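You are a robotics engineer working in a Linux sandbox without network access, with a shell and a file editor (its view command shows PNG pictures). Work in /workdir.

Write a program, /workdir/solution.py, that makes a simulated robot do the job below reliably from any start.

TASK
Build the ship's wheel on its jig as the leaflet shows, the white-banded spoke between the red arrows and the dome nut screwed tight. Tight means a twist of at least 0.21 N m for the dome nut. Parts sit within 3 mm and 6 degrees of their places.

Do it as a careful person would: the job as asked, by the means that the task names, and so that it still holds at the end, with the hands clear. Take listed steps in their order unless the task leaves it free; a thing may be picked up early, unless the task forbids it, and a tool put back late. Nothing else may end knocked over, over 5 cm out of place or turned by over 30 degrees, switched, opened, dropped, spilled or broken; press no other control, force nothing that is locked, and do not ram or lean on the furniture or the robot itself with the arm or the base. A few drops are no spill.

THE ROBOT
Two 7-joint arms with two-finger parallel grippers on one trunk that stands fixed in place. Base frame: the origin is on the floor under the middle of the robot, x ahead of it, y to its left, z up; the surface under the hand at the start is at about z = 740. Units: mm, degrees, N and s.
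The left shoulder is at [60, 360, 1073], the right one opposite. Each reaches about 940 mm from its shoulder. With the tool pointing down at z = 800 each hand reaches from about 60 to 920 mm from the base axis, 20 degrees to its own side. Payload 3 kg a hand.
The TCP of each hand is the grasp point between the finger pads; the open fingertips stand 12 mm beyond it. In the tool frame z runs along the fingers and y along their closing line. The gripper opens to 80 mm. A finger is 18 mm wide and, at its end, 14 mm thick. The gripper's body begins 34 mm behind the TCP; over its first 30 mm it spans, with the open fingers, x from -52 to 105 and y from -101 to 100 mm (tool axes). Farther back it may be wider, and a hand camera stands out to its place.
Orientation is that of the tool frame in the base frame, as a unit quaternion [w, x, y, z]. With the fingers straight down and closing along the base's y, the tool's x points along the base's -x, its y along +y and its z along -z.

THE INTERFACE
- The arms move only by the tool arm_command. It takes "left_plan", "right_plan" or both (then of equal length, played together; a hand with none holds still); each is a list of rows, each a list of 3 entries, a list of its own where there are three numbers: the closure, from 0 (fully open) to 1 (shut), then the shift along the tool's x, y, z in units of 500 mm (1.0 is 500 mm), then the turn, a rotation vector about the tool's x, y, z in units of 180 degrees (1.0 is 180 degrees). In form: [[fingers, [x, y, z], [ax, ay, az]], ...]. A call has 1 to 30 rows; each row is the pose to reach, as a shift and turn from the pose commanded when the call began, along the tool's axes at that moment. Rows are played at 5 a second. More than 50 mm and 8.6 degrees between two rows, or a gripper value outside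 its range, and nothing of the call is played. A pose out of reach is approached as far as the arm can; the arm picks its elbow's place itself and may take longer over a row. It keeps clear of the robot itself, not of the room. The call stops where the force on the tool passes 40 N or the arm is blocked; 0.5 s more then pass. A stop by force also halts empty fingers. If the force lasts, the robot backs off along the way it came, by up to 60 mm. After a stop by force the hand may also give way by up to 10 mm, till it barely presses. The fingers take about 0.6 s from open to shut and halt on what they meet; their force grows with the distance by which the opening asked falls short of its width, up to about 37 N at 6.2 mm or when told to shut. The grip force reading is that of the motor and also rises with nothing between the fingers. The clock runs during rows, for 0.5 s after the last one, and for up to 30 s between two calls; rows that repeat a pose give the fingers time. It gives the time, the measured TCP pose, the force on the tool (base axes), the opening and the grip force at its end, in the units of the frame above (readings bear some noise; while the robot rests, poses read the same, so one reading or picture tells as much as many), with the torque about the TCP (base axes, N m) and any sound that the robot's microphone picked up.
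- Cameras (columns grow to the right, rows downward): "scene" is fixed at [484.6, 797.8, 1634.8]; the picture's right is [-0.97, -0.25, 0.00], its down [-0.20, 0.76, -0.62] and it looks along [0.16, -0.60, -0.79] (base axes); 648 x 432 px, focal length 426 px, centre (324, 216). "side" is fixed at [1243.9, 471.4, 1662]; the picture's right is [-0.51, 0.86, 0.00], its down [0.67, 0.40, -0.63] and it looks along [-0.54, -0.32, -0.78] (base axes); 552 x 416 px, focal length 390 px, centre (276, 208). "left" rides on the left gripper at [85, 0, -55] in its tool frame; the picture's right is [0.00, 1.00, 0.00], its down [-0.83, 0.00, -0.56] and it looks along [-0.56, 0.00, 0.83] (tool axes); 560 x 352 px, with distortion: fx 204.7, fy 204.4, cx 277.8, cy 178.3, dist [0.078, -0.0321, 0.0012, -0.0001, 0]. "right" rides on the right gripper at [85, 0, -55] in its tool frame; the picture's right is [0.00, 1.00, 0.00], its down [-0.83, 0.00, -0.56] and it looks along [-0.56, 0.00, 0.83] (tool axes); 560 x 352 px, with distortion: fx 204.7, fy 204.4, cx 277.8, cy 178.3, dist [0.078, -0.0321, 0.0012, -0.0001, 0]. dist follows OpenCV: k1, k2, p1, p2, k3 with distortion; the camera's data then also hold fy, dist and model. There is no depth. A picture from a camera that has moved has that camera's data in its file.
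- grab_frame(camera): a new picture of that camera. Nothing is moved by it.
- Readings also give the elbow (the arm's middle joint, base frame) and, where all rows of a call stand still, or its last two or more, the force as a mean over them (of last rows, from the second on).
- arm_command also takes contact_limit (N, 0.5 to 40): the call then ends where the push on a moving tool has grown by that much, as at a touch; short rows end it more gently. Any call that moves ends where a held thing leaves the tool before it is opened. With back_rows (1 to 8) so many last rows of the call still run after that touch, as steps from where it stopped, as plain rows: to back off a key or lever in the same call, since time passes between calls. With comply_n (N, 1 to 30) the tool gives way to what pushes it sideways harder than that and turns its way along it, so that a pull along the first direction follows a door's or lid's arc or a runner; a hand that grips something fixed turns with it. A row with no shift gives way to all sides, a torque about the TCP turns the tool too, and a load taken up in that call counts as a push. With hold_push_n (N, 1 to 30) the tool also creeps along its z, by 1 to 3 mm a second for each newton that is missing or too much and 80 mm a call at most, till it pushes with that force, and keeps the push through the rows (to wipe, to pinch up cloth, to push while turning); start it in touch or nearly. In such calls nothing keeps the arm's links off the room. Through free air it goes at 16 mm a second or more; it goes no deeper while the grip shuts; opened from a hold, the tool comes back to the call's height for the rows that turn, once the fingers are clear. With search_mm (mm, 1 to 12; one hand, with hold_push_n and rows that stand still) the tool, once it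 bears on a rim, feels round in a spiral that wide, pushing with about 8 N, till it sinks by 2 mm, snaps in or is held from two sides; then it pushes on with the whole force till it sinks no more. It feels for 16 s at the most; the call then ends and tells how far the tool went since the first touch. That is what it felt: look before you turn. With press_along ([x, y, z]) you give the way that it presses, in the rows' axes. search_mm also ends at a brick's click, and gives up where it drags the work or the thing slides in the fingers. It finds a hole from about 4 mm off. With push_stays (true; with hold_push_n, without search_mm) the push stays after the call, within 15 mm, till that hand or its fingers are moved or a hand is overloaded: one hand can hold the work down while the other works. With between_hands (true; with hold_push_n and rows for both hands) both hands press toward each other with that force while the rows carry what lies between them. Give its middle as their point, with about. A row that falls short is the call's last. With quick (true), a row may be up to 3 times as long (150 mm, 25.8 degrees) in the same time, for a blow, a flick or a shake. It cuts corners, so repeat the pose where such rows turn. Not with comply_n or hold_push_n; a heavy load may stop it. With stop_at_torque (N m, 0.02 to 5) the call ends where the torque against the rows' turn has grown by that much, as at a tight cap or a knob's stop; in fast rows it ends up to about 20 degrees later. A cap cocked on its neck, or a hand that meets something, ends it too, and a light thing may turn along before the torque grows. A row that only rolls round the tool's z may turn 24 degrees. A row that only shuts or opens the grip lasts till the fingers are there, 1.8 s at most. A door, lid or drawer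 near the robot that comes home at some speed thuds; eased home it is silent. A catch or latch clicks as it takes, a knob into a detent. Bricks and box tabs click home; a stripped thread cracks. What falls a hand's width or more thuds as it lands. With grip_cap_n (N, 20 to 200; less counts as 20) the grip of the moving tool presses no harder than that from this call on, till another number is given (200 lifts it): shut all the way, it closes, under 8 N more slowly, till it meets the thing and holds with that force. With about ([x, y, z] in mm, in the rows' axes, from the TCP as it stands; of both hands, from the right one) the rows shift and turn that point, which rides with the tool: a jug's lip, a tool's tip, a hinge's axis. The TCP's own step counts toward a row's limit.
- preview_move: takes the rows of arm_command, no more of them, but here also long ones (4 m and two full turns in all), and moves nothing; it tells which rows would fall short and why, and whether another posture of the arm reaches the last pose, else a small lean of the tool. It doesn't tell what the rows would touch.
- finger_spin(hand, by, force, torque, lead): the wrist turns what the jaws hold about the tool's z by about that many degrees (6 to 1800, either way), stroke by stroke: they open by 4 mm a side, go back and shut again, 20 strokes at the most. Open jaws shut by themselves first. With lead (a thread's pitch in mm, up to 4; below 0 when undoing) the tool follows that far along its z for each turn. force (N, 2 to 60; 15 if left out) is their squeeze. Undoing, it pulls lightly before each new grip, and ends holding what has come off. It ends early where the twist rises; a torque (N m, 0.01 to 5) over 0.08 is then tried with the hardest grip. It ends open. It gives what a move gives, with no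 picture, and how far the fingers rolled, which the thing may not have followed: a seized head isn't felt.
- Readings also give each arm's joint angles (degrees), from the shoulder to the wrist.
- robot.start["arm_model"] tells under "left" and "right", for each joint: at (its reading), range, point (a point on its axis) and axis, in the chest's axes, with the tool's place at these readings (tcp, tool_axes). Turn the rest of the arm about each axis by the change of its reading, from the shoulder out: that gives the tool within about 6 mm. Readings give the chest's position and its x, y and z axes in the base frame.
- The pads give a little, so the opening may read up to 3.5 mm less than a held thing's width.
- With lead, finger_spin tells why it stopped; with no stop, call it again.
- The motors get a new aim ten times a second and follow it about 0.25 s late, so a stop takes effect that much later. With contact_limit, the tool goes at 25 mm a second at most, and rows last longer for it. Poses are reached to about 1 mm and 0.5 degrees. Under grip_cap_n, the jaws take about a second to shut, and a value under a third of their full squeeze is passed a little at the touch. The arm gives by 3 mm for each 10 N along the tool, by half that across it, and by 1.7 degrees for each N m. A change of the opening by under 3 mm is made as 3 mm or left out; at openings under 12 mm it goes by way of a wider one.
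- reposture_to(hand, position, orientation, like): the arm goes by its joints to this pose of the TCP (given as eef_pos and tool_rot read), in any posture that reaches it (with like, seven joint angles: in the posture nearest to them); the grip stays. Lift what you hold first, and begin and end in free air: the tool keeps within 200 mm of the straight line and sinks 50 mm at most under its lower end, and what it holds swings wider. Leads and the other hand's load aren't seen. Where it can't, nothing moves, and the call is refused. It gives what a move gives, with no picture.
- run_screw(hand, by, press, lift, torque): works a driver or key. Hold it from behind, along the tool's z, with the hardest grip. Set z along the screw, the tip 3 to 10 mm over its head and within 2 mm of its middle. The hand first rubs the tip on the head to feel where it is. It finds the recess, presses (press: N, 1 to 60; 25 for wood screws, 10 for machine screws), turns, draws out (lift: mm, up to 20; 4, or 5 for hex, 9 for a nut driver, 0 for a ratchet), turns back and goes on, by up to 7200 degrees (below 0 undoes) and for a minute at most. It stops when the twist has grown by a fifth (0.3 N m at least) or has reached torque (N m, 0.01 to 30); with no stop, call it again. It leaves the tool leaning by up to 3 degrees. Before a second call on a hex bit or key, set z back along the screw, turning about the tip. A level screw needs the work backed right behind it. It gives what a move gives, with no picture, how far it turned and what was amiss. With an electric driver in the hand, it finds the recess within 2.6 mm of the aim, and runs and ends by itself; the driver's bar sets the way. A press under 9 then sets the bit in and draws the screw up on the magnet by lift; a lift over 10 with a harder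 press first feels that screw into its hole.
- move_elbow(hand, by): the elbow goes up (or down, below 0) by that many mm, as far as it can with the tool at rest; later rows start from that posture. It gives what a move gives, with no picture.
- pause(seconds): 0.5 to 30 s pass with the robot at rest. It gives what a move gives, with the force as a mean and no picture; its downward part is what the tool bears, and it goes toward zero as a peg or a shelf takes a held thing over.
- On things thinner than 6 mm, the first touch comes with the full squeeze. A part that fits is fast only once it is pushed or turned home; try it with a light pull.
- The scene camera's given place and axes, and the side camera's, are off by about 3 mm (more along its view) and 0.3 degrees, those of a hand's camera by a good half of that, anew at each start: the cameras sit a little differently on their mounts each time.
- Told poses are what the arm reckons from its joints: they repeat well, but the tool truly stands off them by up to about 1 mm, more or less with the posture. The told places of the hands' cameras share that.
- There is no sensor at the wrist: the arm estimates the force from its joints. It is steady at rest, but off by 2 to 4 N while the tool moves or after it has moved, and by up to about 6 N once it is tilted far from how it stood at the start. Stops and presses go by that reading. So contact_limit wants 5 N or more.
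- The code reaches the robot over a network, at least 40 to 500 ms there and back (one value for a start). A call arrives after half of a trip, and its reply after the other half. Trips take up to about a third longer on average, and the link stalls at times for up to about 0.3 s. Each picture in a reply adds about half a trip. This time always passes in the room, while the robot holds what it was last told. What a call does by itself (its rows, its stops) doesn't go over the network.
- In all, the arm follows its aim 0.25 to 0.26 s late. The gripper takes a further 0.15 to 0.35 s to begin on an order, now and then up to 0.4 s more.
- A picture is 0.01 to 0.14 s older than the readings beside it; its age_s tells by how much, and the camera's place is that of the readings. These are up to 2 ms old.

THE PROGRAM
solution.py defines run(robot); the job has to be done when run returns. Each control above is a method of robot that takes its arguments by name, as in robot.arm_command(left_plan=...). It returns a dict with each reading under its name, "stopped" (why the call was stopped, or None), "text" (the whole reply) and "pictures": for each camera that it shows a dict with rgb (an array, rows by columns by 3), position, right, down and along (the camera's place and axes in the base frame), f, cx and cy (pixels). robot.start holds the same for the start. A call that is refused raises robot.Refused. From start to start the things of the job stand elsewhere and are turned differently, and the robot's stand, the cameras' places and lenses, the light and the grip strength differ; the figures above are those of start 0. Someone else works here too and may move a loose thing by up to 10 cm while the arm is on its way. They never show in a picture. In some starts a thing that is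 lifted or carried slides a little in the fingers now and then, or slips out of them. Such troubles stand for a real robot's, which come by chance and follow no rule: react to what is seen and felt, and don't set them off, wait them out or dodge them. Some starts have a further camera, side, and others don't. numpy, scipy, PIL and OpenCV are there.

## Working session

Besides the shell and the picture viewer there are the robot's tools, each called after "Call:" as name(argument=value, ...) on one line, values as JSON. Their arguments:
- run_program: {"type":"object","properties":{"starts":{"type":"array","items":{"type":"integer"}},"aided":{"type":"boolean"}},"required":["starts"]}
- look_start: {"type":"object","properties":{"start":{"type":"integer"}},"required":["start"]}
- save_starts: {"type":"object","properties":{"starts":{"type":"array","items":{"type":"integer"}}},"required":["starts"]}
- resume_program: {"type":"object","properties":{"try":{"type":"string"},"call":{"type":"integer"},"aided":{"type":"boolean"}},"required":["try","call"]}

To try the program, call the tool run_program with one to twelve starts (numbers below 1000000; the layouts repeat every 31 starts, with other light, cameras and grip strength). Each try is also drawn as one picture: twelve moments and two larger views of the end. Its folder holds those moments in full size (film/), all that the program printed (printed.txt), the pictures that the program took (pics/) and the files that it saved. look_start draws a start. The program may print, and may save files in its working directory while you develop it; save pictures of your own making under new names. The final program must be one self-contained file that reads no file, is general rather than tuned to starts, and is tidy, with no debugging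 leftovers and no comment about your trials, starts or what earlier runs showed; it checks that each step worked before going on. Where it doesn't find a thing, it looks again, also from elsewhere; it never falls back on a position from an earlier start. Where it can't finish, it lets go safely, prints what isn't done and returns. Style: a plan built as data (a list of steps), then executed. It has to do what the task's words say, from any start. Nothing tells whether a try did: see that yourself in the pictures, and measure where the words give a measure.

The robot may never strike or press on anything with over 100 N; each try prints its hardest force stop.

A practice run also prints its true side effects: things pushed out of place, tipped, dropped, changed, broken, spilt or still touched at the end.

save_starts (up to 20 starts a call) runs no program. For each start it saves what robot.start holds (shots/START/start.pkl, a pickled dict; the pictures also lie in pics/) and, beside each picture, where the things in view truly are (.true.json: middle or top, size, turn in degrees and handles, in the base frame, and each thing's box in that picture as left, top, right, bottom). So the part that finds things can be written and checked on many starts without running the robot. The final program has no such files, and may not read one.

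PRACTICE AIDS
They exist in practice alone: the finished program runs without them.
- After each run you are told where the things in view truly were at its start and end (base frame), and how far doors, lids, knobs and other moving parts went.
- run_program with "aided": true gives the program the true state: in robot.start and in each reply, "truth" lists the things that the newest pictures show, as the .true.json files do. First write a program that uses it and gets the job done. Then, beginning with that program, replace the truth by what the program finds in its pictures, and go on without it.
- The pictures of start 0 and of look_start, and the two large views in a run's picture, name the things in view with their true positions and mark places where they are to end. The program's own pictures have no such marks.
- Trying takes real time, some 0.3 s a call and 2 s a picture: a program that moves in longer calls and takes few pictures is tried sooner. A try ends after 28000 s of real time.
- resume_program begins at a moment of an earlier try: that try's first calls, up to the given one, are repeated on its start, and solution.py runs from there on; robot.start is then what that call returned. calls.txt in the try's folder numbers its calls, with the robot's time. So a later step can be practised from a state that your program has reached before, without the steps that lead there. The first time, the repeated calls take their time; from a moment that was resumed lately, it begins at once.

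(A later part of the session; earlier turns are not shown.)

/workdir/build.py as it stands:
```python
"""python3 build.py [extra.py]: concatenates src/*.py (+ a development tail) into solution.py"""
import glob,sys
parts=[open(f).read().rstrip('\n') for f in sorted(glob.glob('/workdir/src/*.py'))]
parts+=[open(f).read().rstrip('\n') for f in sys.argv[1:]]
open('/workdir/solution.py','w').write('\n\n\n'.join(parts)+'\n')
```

Call:
run_program(starts=[54,57,61,43,78,48,49,51,52,50])

```text
start 54: the program ran to its end; ended at 888 s after 406 calls; force stops 0; side effects: none; picture: runs/036_start54/film.png
truly, at the start (base frame, mm): wheel hub middle [763.0, -102.0, 758.0], turned -98.0 degrees; wheel spoke middle [680.0, 464.0, 751.0], turned 90.0 degrees; rim segment middle [444.0, -137.0, 750.0], turned 10.0 degrees; wheel spoke middle [544.0, 399.0, 751.0], turned -95.0 degrees; rim segment middle [569.0, -256.0, 750.0], turned 143.0 degrees; king spoke middle [589.0, 464.0, 751.0], turned 90.0 degrees; rim segment middle [516.0, -129.0, 750.0], turned 8.0 degrees; wheel spoke middle [797.0, 417.0, 751.0], turned 80.0 degrees; rim segment middle [498.0, -338.0, 750.0], turned -80.0 degrees; wheel spoke middle [439.0, 379.0, 751.0], turned -96.0 degrees; rim segment middle [587.0, -114.0, 750.0], turned -7.0 degrees; wheel spoke middle [631.0, 414.0, 751.0], turned -93.0 degrees; rim segment middle [613.0, -383.0, 750.0], turned 153.0 degrees; wheel spoke middle [739.0, 441.0, 751.0], turned -87.0 degrees; rim segment middle [666.0, -100.0, 750.0], turned 3.0 degrees; wheel spoke middle [498.0, 464.0, 751.0], turned 90.0 degrees
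truly, at the end (base frame, mm): wheel hub middle [635.0, 120.0, 770.0], turned -90.0 degrees; wheel spoke middle [635.0, 223.0, 763.0], turned 90.0 degrees; rim segment middle [590.0, 228.0, 762.0], turned 113.0 degrees; wheel spoke middle [531.0, 119.0, 763.0], turned -180.0 degrees; rim segment middle [526.0, 164.0, 762.0], turned 157.0 degrees; king spoke middle [738.0, 120.0, 763.0], turned 0.0 degrees; rim segment middle [679.0, 228.0, 762.0], turned 67.0 degrees; wheel spoke middle [708.0, 193.0, 763.0], turned 45.0 degrees; rim segment middle [590.0, 11.0, 762.0], turned -112.0 degrees; wheel spoke middle [562.0, 193.0, 763.0], turned 135.0 degrees; rim segment middle [743.0, 75.0, 762.0], turned -22.0 degrees; wheel spoke middle [562.0, 46.0, 763.0], turned -135.0 degrees; rim segment middle [526.0, 74.0, 762.0], turned -157.0 degrees; wheel spoke middle [635.0, 16.0, 763.0], turned -90.0 degrees; rim segment middle [743.0, 165.0, 762.0], turned 22.0 degrees; wheel spoke middle [708.0, 46.0, 763.0], turned -45.0 degrees
seat the spoke at 270 degrees: the spoke is no longer where it was

start 57: the program ran to its end; ended at 969 s after 450 calls; force stops 0; side effects: none; picture: runs/036_start57/film.png
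truly, at the start (base frame, mm): wheel hub middle [724.0, -128.0, 758.0], turned -5.0 degrees; wheel spoke middle [736.0, 476.0, 751.0], turned 89.0 degrees; rim segment middle [490.0, -111.0, 750.0], turned 6.0 degrees; wheel spoke middle [590.0, 420.0, 751.0], turned -89.0 degrees; rim segment middle [508.0, -269.0, 750.0], turned -58.0 degrees; king spoke middle [640.0, 501.0, 751.0], turned 88.0 degrees; rim segment middle [552.0, -164.0, 750.0], turned -6.0 degrees; wheel spoke middle [853.0, 481.0, 751.0], turned 94.0 degrees; rim segment middle [628.0, -381.0, 750.0], turned -80.0 degrees; wheel spoke middle [498.0, 390.0, 751.0], turned -92.0 degrees; rim segment middle [628.0, -92.0, 750.0], turned -19.0 degrees; wheel spoke middle [688.0, 418.0, 751.0], turned -87.0 degrees; rim segment middle [825.0, -175.0, 750.0], turned 166.0 degrees; wheel spoke middle [776.0, 439.0, 751.0], turned -90.0 degrees; rim segment middle [617.0, -298.0, 750.0], turned 122.0 degrees; wheel spoke middle [547.0, 430.0, 751.0], turned 89.0 degrees
truly, at the end (base frame, mm): wheel hub middle [685.0, 120.0, 770.0], turned 0.0 degrees; wheel spoke middle [758.0, 193.0, 763.0], turned 45.0 degrees; rim segment middle [729.0, 228.0, 762.0], turned 68.0 degrees; wheel spoke middle [581.0, 119.0, 763.0], turned -180.0 degrees; rim segment middle [640.0, 12.0, 762.0], turned -112.0 degrees; king spoke middle [789.0, 120.0, 763.0], turned 0.0 degrees; rim segment middle [793.0, 165.0, 762.0], turned 23.0 degrees; wheel spoke middle [612.0, 193.0, 763.0], turned 135.0 degrees; rim segment middle [730.0, 12.0, 762.0], turned -67.0 degrees; wheel spoke middle [685.0, 17.0, 763.0], turned -90.0 degrees; rim segment middle [793.0, 76.0, 762.0], turned -22.0 degrees; wheel spoke middle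 [758.0, 47.0, 763.0], turned -45.0 degrees; rim segment middle [577.0, 75.0, 762.0], turned -158.0 degrees; wheel spoke middle [611.0, 47.0, 763.0], turned -135.0 degrees; rim segment middle [577.0, 164.0, 762.0], turned 157.0 degrees; wheel spoke middle [685.0, 223.0, 763.0], turned 90.0 degrees
seat the white-banded spoke at 0 degrees: the white-banded spoke is no longer where it was

start 61: the program ran to its end; ended at 999 s after 398 calls; force stops 0; side effects: none; picture: runs/036_start61/film.png
truly, at the start (base frame, mm): wheel hub middle [708.0, -92.0, 758.0], turned 114.0 degrees; wheel spoke middle [625.0, 430.0, 751.0], turned 88.0 degrees; rim segment middle [400.0, -157.0, 750.0], turned 12.0 degrees; wheel spoke middle [493.0, 436.0, 751.0], turned -90.0 degrees; rim segment middle [406.0, -300.0, 750.0], turned -4.0 degrees; king spoke middle [537.0, 463.0, 751.0], turned 94.0 degrees; rim segment middle [471.0, -122.0, 750.0], turned 2.0 degrees; wheel spoke middle [759.0, 438.0, 751.0], turned 85.0 degrees; rim segment middle [512.0, -265.0, 750.0], turned -6.0 degrees; wheel spoke middle [389.0, 433.0, 751.0], turned -88.0 degrees; rim segment middle [533.0, -133.0, 750.0], turned 10.0 degrees; wheel spoke middle [584.0, 436.0, 751.0], turned -90.0 degrees; rim segment middle [611.0, -381.0, 750.0], turned -68.0 degrees; wheel spoke middle [689.0, 378.0, 751.0], turned -102.0 degrees; rim segment middle [606.0, -156.0, 750.0], turned 158.0 degrees; wheel spoke middle [452.0, 416.0, 751.0], turned 88.0 degrees
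truly, at the end (base frame, mm): wheel hub middle [585.0, 120.0, 770.0], turned 90.0 degrees; wheel spoke middle [585.0, 16.0, 763.0], turned -90.0 degrees; rim segment middle [629.0, 229.0, 762.0], turned 68.0 degrees; wheel spoke middle [512.0, 47.0, 763.0], turned -135.0 degrees; rim segment middle [540.0, 12.0, 762.0], turned -113.0 degrees; king spoke middle [688.0, 120.0, 763.0], turned 0.0 degrees; rim segment middle [693.0, 166.0, 762.0], turned 23.0 degrees; wheel spoke middle [585.0, 224.0, 763.0], turned 90.0 degrees; rim segment middle [693.0, 75.0, 762.0], turned -22.0 degrees; wheel spoke middle [512.0, 193.0, 763.0], turned 135.0 degrees; rim segment middle [540.0, 228.0, 762.0], turned 113.0 degrees; wheel spoke middle [658.0, 193.0, 763.0], turned 45.0 degrees; rim segment middle [629.0, 11.0, 762.0], turned -68.0 degrees; wheel spoke middle [481.0, 120.0, 763.0], turned 180.0 degrees; rim segment middle [478.0, 164.0, 762.0], turned 157.0 degrees; wheel spoke middle [658.0, 46.0, 763.0], turned -45.0 degrees

start 43: the program ran to its end; ended at 953 s after 396 calls; force stops 0; side effects: none; picture: runs/036_start43/film.png
truly, at the start (base frame, mm): wheel hub middle [704.0, -162.0, 758.0], turned -164.0 degrees; wheel spoke middle [677.0, 484.0, 751.0], turned 94.0 degrees; rim segment middle [426.0, -238.0, 750.0], turned 52.0 degrees; wheel spoke middle [547.0, 468.0, 751.0], turned -90.0 degrees; rim segment middle [603.0, -288.0, 750.0], turned 156.0 degrees; king spoke middle [590.0, 482.0, 751.0], turned 93.0 degrees; rim segment middle [519.0, -121.0, 750.0], turned 2.0 degrees; wheel spoke middle [801.0, 446.0, 751.0], turned 110.0 degrees; rim segment middle [538.0, -252.0, 750.0], turned -4.0 degrees; wheel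 spoke middle [440.0, 422.0, 751.0], turned -97.0 degrees; rim segment middle [600.0, -147.0, 750.0], turned 14.0 degrees; wheel spoke middle [634.0, 436.0, 751.0], turned -90.0 degrees; rim segment middle [508.0, -348.0, 750.0], turned -48.0 degrees; wheel spoke middle [725.0, 435.0, 751.0], turned -93.0 degrees; rim segment middle [826.0, -115.0, 750.0], turned 30.0 degrees; wheel spoke middle [503.0, 469.0, 751.0], turned 91.0 degrees
truly, at the end (base frame, mm): wheel hub middle [635.0, 120.0, 770.0], turned -180.0 degrees; wheel spoke middle [708.0, 46.0, 763.0], turned -45.0 degrees; rim segment middle [744.0, 76.0, 762.0], turned -22.0 degrees; wheel spoke middle [562.0, 46.0, 763.0], turned -135.0 degrees; rim segment middle [527.0, 164.0, 762.0], turned 158.0 degrees; king spoke middle [739.0, 120.0, 763.0], turned 0.0 degrees; rim segment middle [743.0, 166.0, 762.0], turned 23.0 degrees; wheel spoke middle [634.0, 224.0, 763.0], turned 90.0 degrees; rim segment middle [590.0, 11.0, 762.0], turned -112.0 degrees; wheel spoke middle [562.0, 193.0, 763.0], turned 135.0 degrees; rim segment middle [679.0, 229.0, 762.0], turned 68.0 degrees; wheel spoke middle [635.0, 16.0, 763.0], turned -90.0 degrees; rim segment middle [680.0, 11.0, 762.0], turned -68.0 degrees; wheel spoke middle [532.0, 119.0, 763.0], turned 180.0 degrees; rim segment middle [590.0, 228.0, 762.0], turned 113.0 degrees; wheel spoke middle [708.0, 194.0, 763.0], turned 45.0 degrees

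start 78: the program ran to its end; ended at 1032 s after 491 calls; force stops 0; side effects: none; picture: runs/036_start78/film.png
truly, at the start (base frame, mm): wheel hub middle [857.0, -29.0, 758.0], turned 0.0 degrees; wheel spoke middle [730.0, 471.0, 751.0], turned 95.0 degrees; rim segment middle [513.0, -147.0, 750.0], turned 1.0 degrees; wheel spoke middle [593.0, 435.0, 751.0], turned -90.0 degrees; rim segment middle [483.0, -266.0, 750.0], turned -2.0 degrees; king spoke middle [631.0, 484.0, 751.0], turned 90.0 degrees; rim segment middle [571.0, -131.0, 750.0], turned 15.0 degrees; wheel spoke middle [853.0, 381.0, 751.0], turned 95.0 degrees; rim segment middle [557.0, -252.0, 750.0], turned -22.0 degrees; wheel spoke middle [488.0, 417.0, 751.0], turned -88.0 degrees; rim segment middle [646.0, -108.0, 750.0], turned 9.0 degrees; wheel spoke middle [681.0, 428.0, 751.0], turned -91.0 degrees; rim segment middle [640.0, -260.0, 750.0], turned 3.0 degrees; wheel spoke middle [798.0, 460.0, 751.0], turned -89.0 degrees; rim segment middle [766.0, -388.0, 750.0], turned 124.0 degrees; wheel spoke middle [544.0, 439.0, 751.0], turned 96.0 degrees
truly, at the end (base frame, mm): wheel hub middle [685.0, 120.0, 770.0], turned 0.0 degrees; wheel spoke middle [758.0, 193.0, 763.0], turned 45.0 degrees; rim segment middle [793.0, 75.0, 762.0], turned -22.0 degrees; wheel spoke middle [582.0, 119.0, 763.0], turned -180.0 degrees; rim segment middle [640.0, 228.0, 762.0], turned 113.0 degrees; king spoke middle [788.0, 120.0, 763.0], turned 0.0 degrees; rim segment middle [729.0, 228.0, 762.0], turned 67.0 degrees; wheel spoke middle [612.0, 193.0, 763.0], turned 135.0 degrees; rim segment middle [729.0, 11.0, 762.0], turned -68.0 degrees; wheel spoke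 middle [684.0, 17.0, 763.0], turned -90.0 degrees; rim segment middle [793.0, 166.0, 762.0], turned 23.0 degrees; wheel spoke middle [611.0, 47.0, 763.0], turned -135.0 degrees; rim segment middle [640.0, 13.0, 762.0], turned -112.0 degrees; wheel spoke middle [758.0, 46.0, 763.0], turned -45.0 degrees; rim segment middle [577.0, 75.0, 762.0], turned -158.0 degrees; wheel spoke middle [685.0, 223.0, 763.0], turned 90.0 degrees
seat the spoke at 180 degrees: the spoke slipped out of the fingers
seat the spoke at 315 degrees: the spoke slipped out of the fingers

start 48: the program ran to its end; ended at 913 s after 416 calls; force stops 0; side effects: none; picture: runs/036_start48/film.png
truly, at the start (base frame, mm): wheel hub middle [726.0, -98.0, 758.0], turned 4.0 degrees; wheel spoke middle [680.0, 492.0, 751.0], turned 91.0 degrees; rim segment middle [453.0, -122.0, 750.0], turned 27.0 degrees; wheel spoke middle [547.0, 380.0, 751.0], turned -89.0 degrees; rim segment middle [550.0, -334.0, 750.0], turned 83.0 degrees; king spoke middle [594.0, 451.0, 751.0], turned 88.0 degrees; rim segment middle [519.0, -86.0, 750.0], turned 3.0 degrees; wheel spoke middle [775.0, 466.0, 751.0], turned 95.0 degrees; rim segment middle [644.0, -264.0, 750.0], turned -84.0 degrees; wheel spoke middle [453.0, 368.0, 751.0], turned -93.0 degrees; rim segment middle [586.0, -144.0, 750.0], turned -4.0 degrees; wheel spoke middle [635.0, 394.0, 751.0], turned -89.0 degrees; rim segment middle [879.0, -151.0, 750.0], turned -105.0 degrees; wheel spoke middle [725.0, 435.0, 751.0], turned -90.0 degrees; rim segment middle [646.0, -172.0, 750.0], turned 1.0 degrees; wheel spoke middle [502.0, 457.0, 751.0], turned 87.0 degrees
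truly, at the end (base frame, mm): wheel hub middle [635.0, 120.0, 770.0], turned 0.0 degrees; wheel spoke middle [635.0, 223.0, 763.0], turned 90.0 degrees; rim segment middle [679.0, 228.0, 762.0], turned 68.0 degrees; wheel spoke middle [708.0, 46.0, 763.0], turned -45.0 degrees; rim segment middle [527.0, 164.0, 762.0], turned 158.0 degrees; king spoke middle [738.0, 120.0, 763.0], turned 0.0 degrees; rim segment middle [590.0, 227.0, 762.0], turned 113.0 degrees; wheel spoke middle [562.0, 193.0, 763.0], turned 135.0 degrees; rim segment middle [680.0, 11.0, 762.0], turned -68.0 degrees; wheel spoke middle [635.0, 17.0, 763.0], turned -90.0 degrees; rim segment middle [743.0, 75.0, 762.0], turned -22.0 degrees; wheel spoke middle [532.0, 119.0, 763.0], turned -180.0 degrees; rim segment middle [591.0, 12.0, 762.0], turned -112.0 degrees; wheel spoke middle [562.0, 47.0, 763.0], turned -135.0 degrees; rim segment middle [743.0, 165.0, 762.0], turned 23.0 degrees; wheel spoke middle [708.0, 193.0, 763.0], turned 45.0 degrees

start 49: the program ran to its end; ended at 935 s after 435 calls; force stops 0; side effects: none; picture: runs/036_start49/film.png
truly, at the start (base frame, mm): wheel hub middle [839.0, -89.0, 758.0], turned -162.0 degrees; wheel spoke middle [732.0, 474.0, 751.0], turned 90.0 degrees; rim segment middle [492.0, -123.0, 750.0], turned 3.0 degrees; wheel spoke middle [591.0, 449.0, 751.0], turned -91.0 degrees; rim segment middle [502.0, -311.0, 750.0], turned 15.0 degrees; king spoke middle [638.0, 468.0, 751.0], turned 92.0 degrees; rim segment middle [550.0, -120.0, 750.0], turned -5.0 degrees; wheel spoke middle [879.0, 374.0, 751.0], turned 85.0 degrees; rim segment middle [573.0, -294.0, 750.0], turned 4.0 degrees; wheel spoke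 middle [495.0, 426.0, 751.0], turned -89.0 degrees; rim segment middle [878.0, -287.0, 750.0], turned 172.0 degrees; wheel spoke middle [691.0, 432.0, 751.0], turned -91.0 degrees; rim segment middle [629.0, -226.0, 750.0], turned -12.0 degrees; wheel spoke middle [803.0, 351.0, 751.0], turned -84.0 degrees; rim segment middle [696.0, -101.0, 750.0], turned 54.0 degrees; wheel spoke middle [541.0, 428.0, 751.0], turned 94.0 degrees
truly, at the end (base frame, mm): wheel hub middle [685.0, 120.0, 770.0], turned 180.0 degrees; wheel spoke middle [758.0, 192.0, 763.0], turned 45.0 degrees; rim segment middle [729.0, 228.0, 762.0], turned 67.0 degrees; wheel spoke middle [612.0, 46.0, 763.0], turned -135.0 degrees; rim segment middle [576.0, 164.0, 762.0], turned 158.0 degrees; king spoke middle [789.0, 119.0, 763.0], turned 0.0 degrees; rim segment middle [793.0, 164.0, 762.0], turned 23.0 degrees; wheel spoke middle [612.0, 193.0, 763.0], turned 135.0 degrees; rim segment middle [577.0, 74.0, 762.0], turned -158.0 degrees; wheel spoke middle [759.0, 46.0, 763.0], turned -45.0 degrees; rim segment middle [794.0, 74.0, 762.0], turned -23.0 degrees; wheel spoke middle [582.0, 120.0, 763.0], turned -180.0 degrees; rim segment middle [640.0, 12.0, 762.0], turned -113.0 degrees; wheel spoke middle [684.0, 16.0, 763.0], turned -90.0 degrees; rim segment middle [640.0, 227.0, 762.0], turned 112.0 degrees; wheel spoke middle [685.0, 223.0, 763.0], turned 90.0 degrees

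start 51: the program ran to its end; ended at 1027 s after 447 calls; force stops 0; side effects: none; picture: runs/036_start51/film.png
truly, at the start (base frame, mm): wheel hub middle [723.0, -161.0, 758.0], turned 178.0 degrees; wheel spoke middle [677.0, 370.0, 751.0], turned 91.0 degrees; rim segment middle [448.0, -139.0, 750.0], turned 2.0 degrees; wheel spoke middle [541.0, 380.0, 751.0], turned -90.0 degrees; rim segment middle [563.0, -442.0, 750.0], turned 67.0 degrees; king spoke middle [589.0, 414.0, 751.0], turned 90.0 degrees; rim segment middle [452.0, -426.0, 750.0], turned 15.0 degrees; wheel spoke middle [825.0, 341.0, 751.0], turned -103.0 degrees; rim segment middle [471.0, -272.0, 750.0], turned -104.0 degrees; wheel spoke middle [445.0, 363.0, 751.0], turned -85.0 degrees; rim segment middle [822.0, -55.0, 750.0], turned -180.0 degrees; wheel spoke middle [635.0, 374.0, 751.0], turned -89.0 degrees; rim segment middle [571.0, -294.0, 750.0], turned 30.0 degrees; wheel spoke middle [749.0, 351.0, 751.0], turned -94.0 degrees; rim segment middle [606.0, -175.0, 750.0], turned -153.0 degrees; wheel spoke middle [497.0, 430.0, 751.0], turned 86.0 degrees
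truly, at the end (base frame, mm): wheel hub middle [635.0, 70.0, 770.0], turned 180.0 degrees; wheel spoke middle [562.0, 143.0, 763.0], turned 135.0 degrees; rim segment middle [743.0, 115.0, 762.0], turned 22.0 degrees; wheel spoke middle [532.0, 70.0, 763.0], turned -180.0 degrees; rim segment middle [527.0, 114.0, 762.0], turned 158.0 degrees; king spoke middle [738.0, 70.0, 763.0], turned 0.0 degrees; rim segment middle [591.0, -39.0, 762.0], turned -112.0 degrees; wheel spoke middle [562.0, -4.0, 763.0], turned -135.0 degrees; rim segment middle [679.0, -39.0, 762.0], turned -67.0 degrees; wheel spoke middle [635.0, -34.0, 763.0], turned -90.0 degrees; rim segment middle [743.0, 26.0, 762.0], turned -22.0 degrees; wheel spoke middle [708.0, -3.0, 763.0], turned -45.0 degrees; rim segment middle [591.0, 177.0, 762.0], turned 112.0 degrees; wheel spoke middle [708.0, 143.0, 763.0], turned 45.0 degrees; rim segment middle [680.0, 178.0, 762.0], turned 67.0 degrees; wheel spoke middle [635.0, 173.0, 763.0], turned 90.0 degrees

start 52: the program ran to its end; ended at 1022 s after 487 calls; force stops 0; side effects: none; picture: runs/036_start52/film.png
truly, at the start (base frame, mm): wheel hub middle [773.0, -139.0, 758.0], turned 116.0 degrees; wheel spoke middle [681.0, 341.0, 751.0], turned 90.0 degrees; rim segment middle [434.0, 117.0, 750.0], turned -164.0 degrees; wheel spoke middle [538.0, 403.0, 751.0], turned -88.0 degrees; rim segment middle [514.0, -330.0, 750.0], turned -72.0 degrees; king spoke middle [591.0, 419.0, 751.0], turned 87.0 degrees; rim segment middle [520.0, -120.0, 750.0], turned -6.0 degrees; wheel spoke middle [773.0, 450.0, 751.0], turned 96.0 degrees; rim segment middle [594.0, -427.0, 750.0], turned 118.0 degrees;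 wheel spoke middle [431.0, 386.0, 751.0], turned -88.0 degrees; rim segment middle [577.0, -190.0, 750.0], turned -3.0 degrees; wheel spoke middle [634.0, 386.0, 751.0], turned -90.0 degrees; rim segment middle [698.0, -340.0, 750.0], turned -31.0 degrees; wheel spoke middle [725.0, 386.0, 751.0], turned -90.0 degrees; rim segment middle [653.0, -161.0, 750.0], turned -30.0 degrees; wheel spoke middle [490.0, 392.0, 751.0], turned 89.0 degrees
truly, at the end (base frame, mm): wheel hub middle [635.0, 70.0, 770.0], turned 180.0 degrees; wheel spoke middle [562.0, 143.0, 763.0], turned 135.0 degrees; rim segment middle [590.0, 179.0, 762.0], turned 113.0 degrees; wheel spoke middle [562.0, -3.0, 763.0], turned -135.0 degrees; rim segment middle [590.0, -38.0, 762.0], turned -112.0 degrees; king spoke middle [738.0, 70.0, 763.0], turned 0.0 degrees; rim segment middle [743.0, 115.0, 762.0], turned 23.0 degrees; wheel spoke middle [635.0, 174.0, 763.0], turned 90.0 degrees; rim segment middle [528.0, 114.0, 762.0], turned 158.0 degrees; wheel spoke middle [634.0, -33.0, 763.0], turned -90.0 degrees; rim segment middle [679.0, 179.0, 762.0], turned 68.0 degrees; wheel spoke middle [532.0, 70.0, 763.0], turned -180.0 degrees; rim segment middle [743.0, 24.0, 762.0], turned -23.0 degrees; wheel spoke middle [708.0, -4.0, 763.0], turned -45.0 degrees; rim segment middle [679.0, -38.0, 762.0], turned -68.0 degrees; wheel spoke middle [708.0, 144.0, 763.0], turned 45.0 degrees
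seat the segment at 112.5 degrees: the segment slipped out of the fingers
seat the cap: the cap slipped out of the fingers

start 50: the program ran to its end; ended at 906 s after 396 calls; force stops 0; side effects: none; picture: runs/036_start50/film.png
truly, at the start (base frame, mm): wheel hub middle [610.0, -167.0, 758.0], turned -14.0 degrees; wheel spoke middle [531.0, 342.0, 751.0], turned 93.0 degrees; rim segment middle [316.0, -227.0, 750.0], turned 4.0 degrees; wheel spoke middle [396.0, 331.0, 751.0], turned -93.0 degrees; rim segment middle [350.0, -347.0, 750.0], turned -134.0 degrees; king spoke middle [439.0, 364.0, 751.0], turned 90.0 degrees; rim segment middle [371.0, -249.0, 750.0], turned -6.0 degrees; wheel spoke middle [616.0, 319.0, 751.0], turned 91.0 degrees; rim segment middle [432.0, -498.0, 750.0], turned 31.0 degrees; wheel spoke middle [302.0, 282.0, 751.0], turned -85.0 degrees; rim segment middle [432.0, -214.0, 750.0], turned -11.0 degrees; wheel spoke middle [481.0, 350.0, 751.0], turned -88.0 degrees; rim segment middle [441.0, -336.0, 750.0], turned 3.0 degrees; wheel spoke middle [576.0, 346.0, 751.0], turned -90.0 degrees; rim segment middle [507.0, -217.0, 750.0], turned 21.0 degrees; wheel spoke middle [348.0, 364.0, 751.0], turned 90.0 degrees
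truly, at the end (base frame, mm): wheel hub middle [485.0, 20.0, 770.0], turned 0.0 degrees; wheel spoke middle [485.0, 124.0, 763.0], turned 90.0 degrees; rim segment middle [530.0, -88.0, 762.0], turned -67.0 degrees; wheel spoke middle [412.0, 93.0, 763.0], turned 135.0 degrees; rim segment middle [439.0, -88.0, 762.0], turned -113.0 degrees; king spoke middle [588.0, 20.0, 763.0], turned 0.0 degrees; rim segment middle [593.0, 65.0, 762.0], turned 23.0 degrees; wheel spoke middle [558.0, -54.0, 763.0], turned -45.0 degrees; rim segment middle [377.0, 64.0, 762.0], turned 158.0 degrees; wheel spoke middle [485.0, -83.0, 763.0], turned -90.0 degrees; rim segment middle [593.0, -26.0, 762.0], turned -23.0 degrees; wheel spoke middle [382.0, 20.0, 763.0], turned -180.0 degrees; rim segment middle [377.0, -25.0, 762.0], turned -158.0 degrees; wheel spoke middle [411.0, -53.0, 763.0], turned -135.0 degrees; rim segment middle [530.0, 128.0, 762.0], turned 67.0 degrees; wheel spoke middle [558.0, 93.0, 763.0], turned 45.0 degrees
```

```bash
cd /workdir; ./R 036; for d in runs/036*; do echo $d $(grep -h "^room" $d/log.txt | tr '\n' ' ') $(grep -h "elbow" $d/log.txt | tail -1); done
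```

```text
== 036_start43 |nut F1.2 |check END []
== 036_start48 |s90 relayl4 + ?spo(640,420,751 t0 0.86) |check END []
== 036_start49 |s135 relayl32 + ?spo(759,379,751 t0 0.91) |g67.5 slid |g337.5 relayr51 + ?seg(579,-118,750 t0 0.90) |nut F0.8 |check END []
== 036_start50 |nut F0.3 |check END []
== 036_start51 |g67.5 B B B B B B |g337.5 relayr47 + ?seg(540,-138,750 t0 0.91) |nut F0.8 |check END []
== 036_start52 |s180 relayl6 + ?seg(779,339,750 t0 0.81) |g112.5 !SLIP + drop(r306,z29) ?seg(660,377,750 t0 0.80) B B B B |g67.5 B |g337.5 B B B |cap !SLIP + drop(r414,z18) ?cap(885,-334,740 t0 0.88) |check END []
== 036_start54 |s270 !spoke is no longer where it was + ?spo(690,356,751 t0 0.88) |nut F1.3 |check END []
== 036_start57 |s0 !white-banded spoke is no longer where it was + ?whi(623,475,751 t0 0.79) B |s135 relayl28 + ?spo(640,478,751 t0 0.86) |s225 relayl4 + ?dom(539,-59,740 t0 0.90) |check END []
== 036_start61 |nut F0.7 |check END []
== 036_start78 |s180 !SLIP + drop(r248,z29) ?spo(571,377,751 t0 0.92) |s135 relayl29 |s225 relayl4 + ?dom(520,-40,740 t0 0.87) |s315 !SLIP + drop(r232,z35) ?spo(841,353,750 t89 0.89) relayl165 + ?spo(620,399,751 t90 0.90) relayl54 + ?spo(599,401,751 t0 0.89) |nut F0.8 |check END []
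runs/036_start43 room left 863.6679609063455 room right 545.0 elbow 249 arm_command [ 244. -356. 1343.] [ 510. -350. 786.]
runs/036_start48 room left 874.7987200089353 room right 545.2012799910647 elbow 32 reposture_to [ 145. -351. 1388.] [ 555. -310. 960.]
runs/036_start49 room left 869.0216870331247 room right 545.0 elbow 32 reposture_to [ 186. -350. 1374.] [ 605. -310. 960.]
runs/036_start50 room left 781.9446562020167 room right 644.0553437979833 elbow 286 arm_command [ 246. -412. 1337.] [ 434. -496. 756.]
runs/036_start51 room left 830.8363430084232 room right 593.1636569915768 elbow 312 arm_command [ 287. -400. 1305.] [ 564. -440. 755.]
runs/036_start52 room left 825.2508953630668 room right 594.7491046369332 elbow 346 arm_command [ 280. -384. 1313.] [ 593. -425. 787.]
runs/036_start54 room left 874.8984169192732 room right 545.1015830807268 elbow 238 reposture_to [ 233. -370. 1350.] [ 612. -383. 879.]
runs/036_start57 room left 875.2246262013874 room right 545.0 elbow 300 reposture_to [ 242. -366. 1344.] [ 627. -381. 880.]
runs/036_start61 room left 869.6671681657872 room right 545.0 elbow 247 reposture_to [ 232. -368. 1351.] [ 611. -383. 879.]
runs/036_start78 room left 870.921713878393 room right 545.078286121607 elbow 323 reposture_to [ 326. -371. 1262.] [ 765. -386. 880.]
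```

```bash
cd /workdir; sed -n '/^STEP seat the segment at 67.5/,/^STEP seat the segment at 157/p' runs/036_start51/log.txt | grep -v -E "^ *(cmd|swing|look|elbow)" | cut -c1-150; sed -n '/^STEP seat the segment at 112.5/,/^STEP seat the segment at 202/p' runs/036_start52/log.txt | grep -v -E "^ *(cmd|swing|look|elbow|lie|rough|recheck)" | cut -c1-150 | tail -36
```

```text
STEP seat the segment at 67.5 degrees
 way left 10 final [ 604.59 -176.57] lean 0 [ 62.  52. -18.] [ 103.   34. -186.]
 inspect [-0.19 -0.44 -0.12  0.    0.    0.07] 0.93
 way left 10 final [ 604.56 -176.1 ] lean 0 [ 62.  52. -18.] [ 103.   34. -186.]
 down None [ 0.02 -0.05 -0.01 -0.06 -0.1  -0.03] [0.9, -1.2, 2.7] 32.4
 gap 25.9 37.8
 path 25 [786, 800, 800, 800, 800, 800, 800, 800, 800]
 brought [  -4.   42.   22.  104.  -23.   39. -172.] 25.9
  sight 0.85 [ 0.59 -0.48  0.34 -0.02 -0.04  0.45]
  held [ 0.39  0.29  0.49 -0.43  0.31  0.78] 0.83 [] 
   refresh spoke [ 0.03 -0.35 -0.03] 0.85
  lower STOP [ 0.36 -0.15 19.06 -0.21  0.11 -0.19] [1.5, 0.4, 1.6]
  BLOCKED
  sight 0.83 [ 0.92 -0.35  0.49 -0.01 -0.02  0.36]
  held [ 0.01  0.45 -0.57  0.58 -0.15 -0.15] 0.81 [] 
   refresh spoke [ 0.11 -0.51 -0.32] 0.84
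  lower STOP [ 0.69  0.21 18.41 -0.18 -0.29 -0.08] [2.0, 0.8, 2.1]
  BLOCKED
  sight 0.84 [ 0.71 -0.45  0.45 -0.   -0.01  0.41]
  held [ 0.14  0.05  0.16 -0.24  0.14 -0.12] 0.83 [] 
   refresh spoke [-0.1  -0.04  0.  ] 0.82
  lower STOP [ 0.2  -0.37 20.06 -0.31 -0.1  -0.17] [1.7, 0.7, 2.6]
  BLOCKED
  sight 0.83 [ 0.83  0.33 -0.17 -0.01 -0.02  0.37]
  held [-0.03  0.08 -0.22  0.01  0.3   0.03] 0.83 [] 
   refresh spoke [ 0.   -0.01  0.02] 0.86
  lower STOP [ 0.52 -0.21 20.18 -0.09 -0.26 -0.12] [1.2, 0.2, 1.6]
  BLOCKED
  sight 0.83 [ 0.55 -0.24  0.3   0.04 -0.04  0.39]
  held [-0.04  0.23 -0.14  0.31 -0.24  0.03] 0.84 [] 
   refresh spoke [ 0.21  0.04 -0.02] 0.84
  lower STOP [ 0.76 -0.55 18.68 -0.04  0.03 -0.36] [-0.7, 0.0, 3.3]
  BLOCKED
  sight 0.84 [ 0.63 -0.29  0.51  0.    0.01  0.41]
  held [-0.16 -0.35  0.42 -0.56  0.31  0.08] 0.82 [] 
   refresh spoke [-0.06  0.07 -0.08] 0.83
  lower STOP [ 0.35  0.11 19.85 -0.35 -0.13 -0.14] [0.4, 0.3, 2.7]
  BLOCKED
  sight 0.85 [ 0.53 -0.55  0.55 -0.03 -0.01  0.38]
  held [ 0.14 -0.22  0.31 -0.36  0.07 -0.05] 0.82 [] 
   refresh spoke [ 0.09 -0.08  0.12] 0.84
  lower  [-0.01 -0.43  0.23 -0.13  0.12 -0.31] [0.0, -1.1, 0.9]
  sight 0.83 [ 0.49 -0.54  0.3  -0.13 -0.09  0.39]
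 confirm [-0.68 -0.52 -0.32  0.92 -0.68 -0.94] 0.9
   refresh segment [-0.07 -0.2  -0.06] 0.89
   refresh spoke [ 0.03  0.15 -0.01] 0.88
   refresh spoke [0.8  0.1  0.17] 0.87
 nominal [-0.76 -0.71 -1.01]
STEP seat the segment at 157.5 degrees
 way left 2 final [659.98 377.2 ] lean 0 [114.  27. -93.] [ 123.   24. -139.]
 down None [ 0.31  0.21  0.13  0.24  0.08 -0.24] [-0.1, 0.7, 1.2] 32.3
 gap 25.9 31.9
 path 12 [786, 786, 786, 800]
 brought [   3.   30.   15.  124.  -15.   28. -128.] 25.9
  sight 0.81 [-0.32 -1.03  0.61 -0.18  0.12  0.07]
  held [ 0.58  0.19  0.45  0.02 -0.05 -0.06] 0.81 [] 
   refresh spoke [-0.58 -0.17  0.56] 0.73
  lower STOP [-0.51 -0.12 18.53 -0.03  0.14  0.04] [0.5, 0.5, 1.1]
  BLOCKED
  sight 0.81 [-0.23 -1.23  0.69 -0.21  0.09  0.05]
  held [ 0.04 -0.01  0.03 -0.51  0.47  0.07] 0.84 [] 
   refresh spoke [ 0.05 -0.48  0.23] 0.72
  lower STOP [-0.02 -0.1  18.65 -0.03  0.01  0.19] [-0.2, 0.8, 2.1]
  BLOCKED
  sight 0.8 [-0.41 -1.08  0.94 -0.24  0.1   0.05]
  held [-0.1   0.02 -0.15 -0.28 -0.1   0.01] 0.81 [] 
   refresh spoke [0.23 0.03 0.02] 0.7
  lower STOP [-0.12  0.21 18.72 -0.29 -0.09  0.07] [0.2, -0.5, 1.2]
  BLOCKED
  sight 0.79 [-0.19 -1.02  0.86 -0.23  0.08  0.03]
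  held [-0.02 -0.04  0.02 -0.11  0.34  0.01] 0.84 [] 
   refresh spoke [-0.16  0.05 -0.04] 0.73
  lower STOP [-0.28  0.12 18.42  0.05  0.14  0.16] [1.1, 0.4, 1.1]
  BLOCKED
  sight 0.79 [-0.22 -1.25  0.81 -0.21  0.07  0.01]
  held [-0.    0.16  0.08 -0.76 -0.19  0.07] 0.82 [] 
   refresh spoke [ 0.18 -0.02  0.07] 0.72
  lower  [ 0.28  0.09 -0.   -0.17 -0.18  0.14] [0.9, 0.6, 1.3]
  sight 0.86 [-0.23 -1.03  0.04 -0.15 -0.01  0.04]
 confirm [ 0.01 -1.01 -1.01  1.23 -0.95  0.19] 0.89
   refresh segment [-0.16 -0.68 -0.05] 0.86
   refresh spoke [-0.01  0.2  -0.26] 0.85
   refresh spoke [ 0.03 -0.45  0.14] 0.83
 nominal [-0.15 -1.7   0.12]
STEP seat the segment at 202.5 degrees
```

```bash
cd /workdir; python3 build.py devtail.py t_drop2.py
```

```text
(no output)
```

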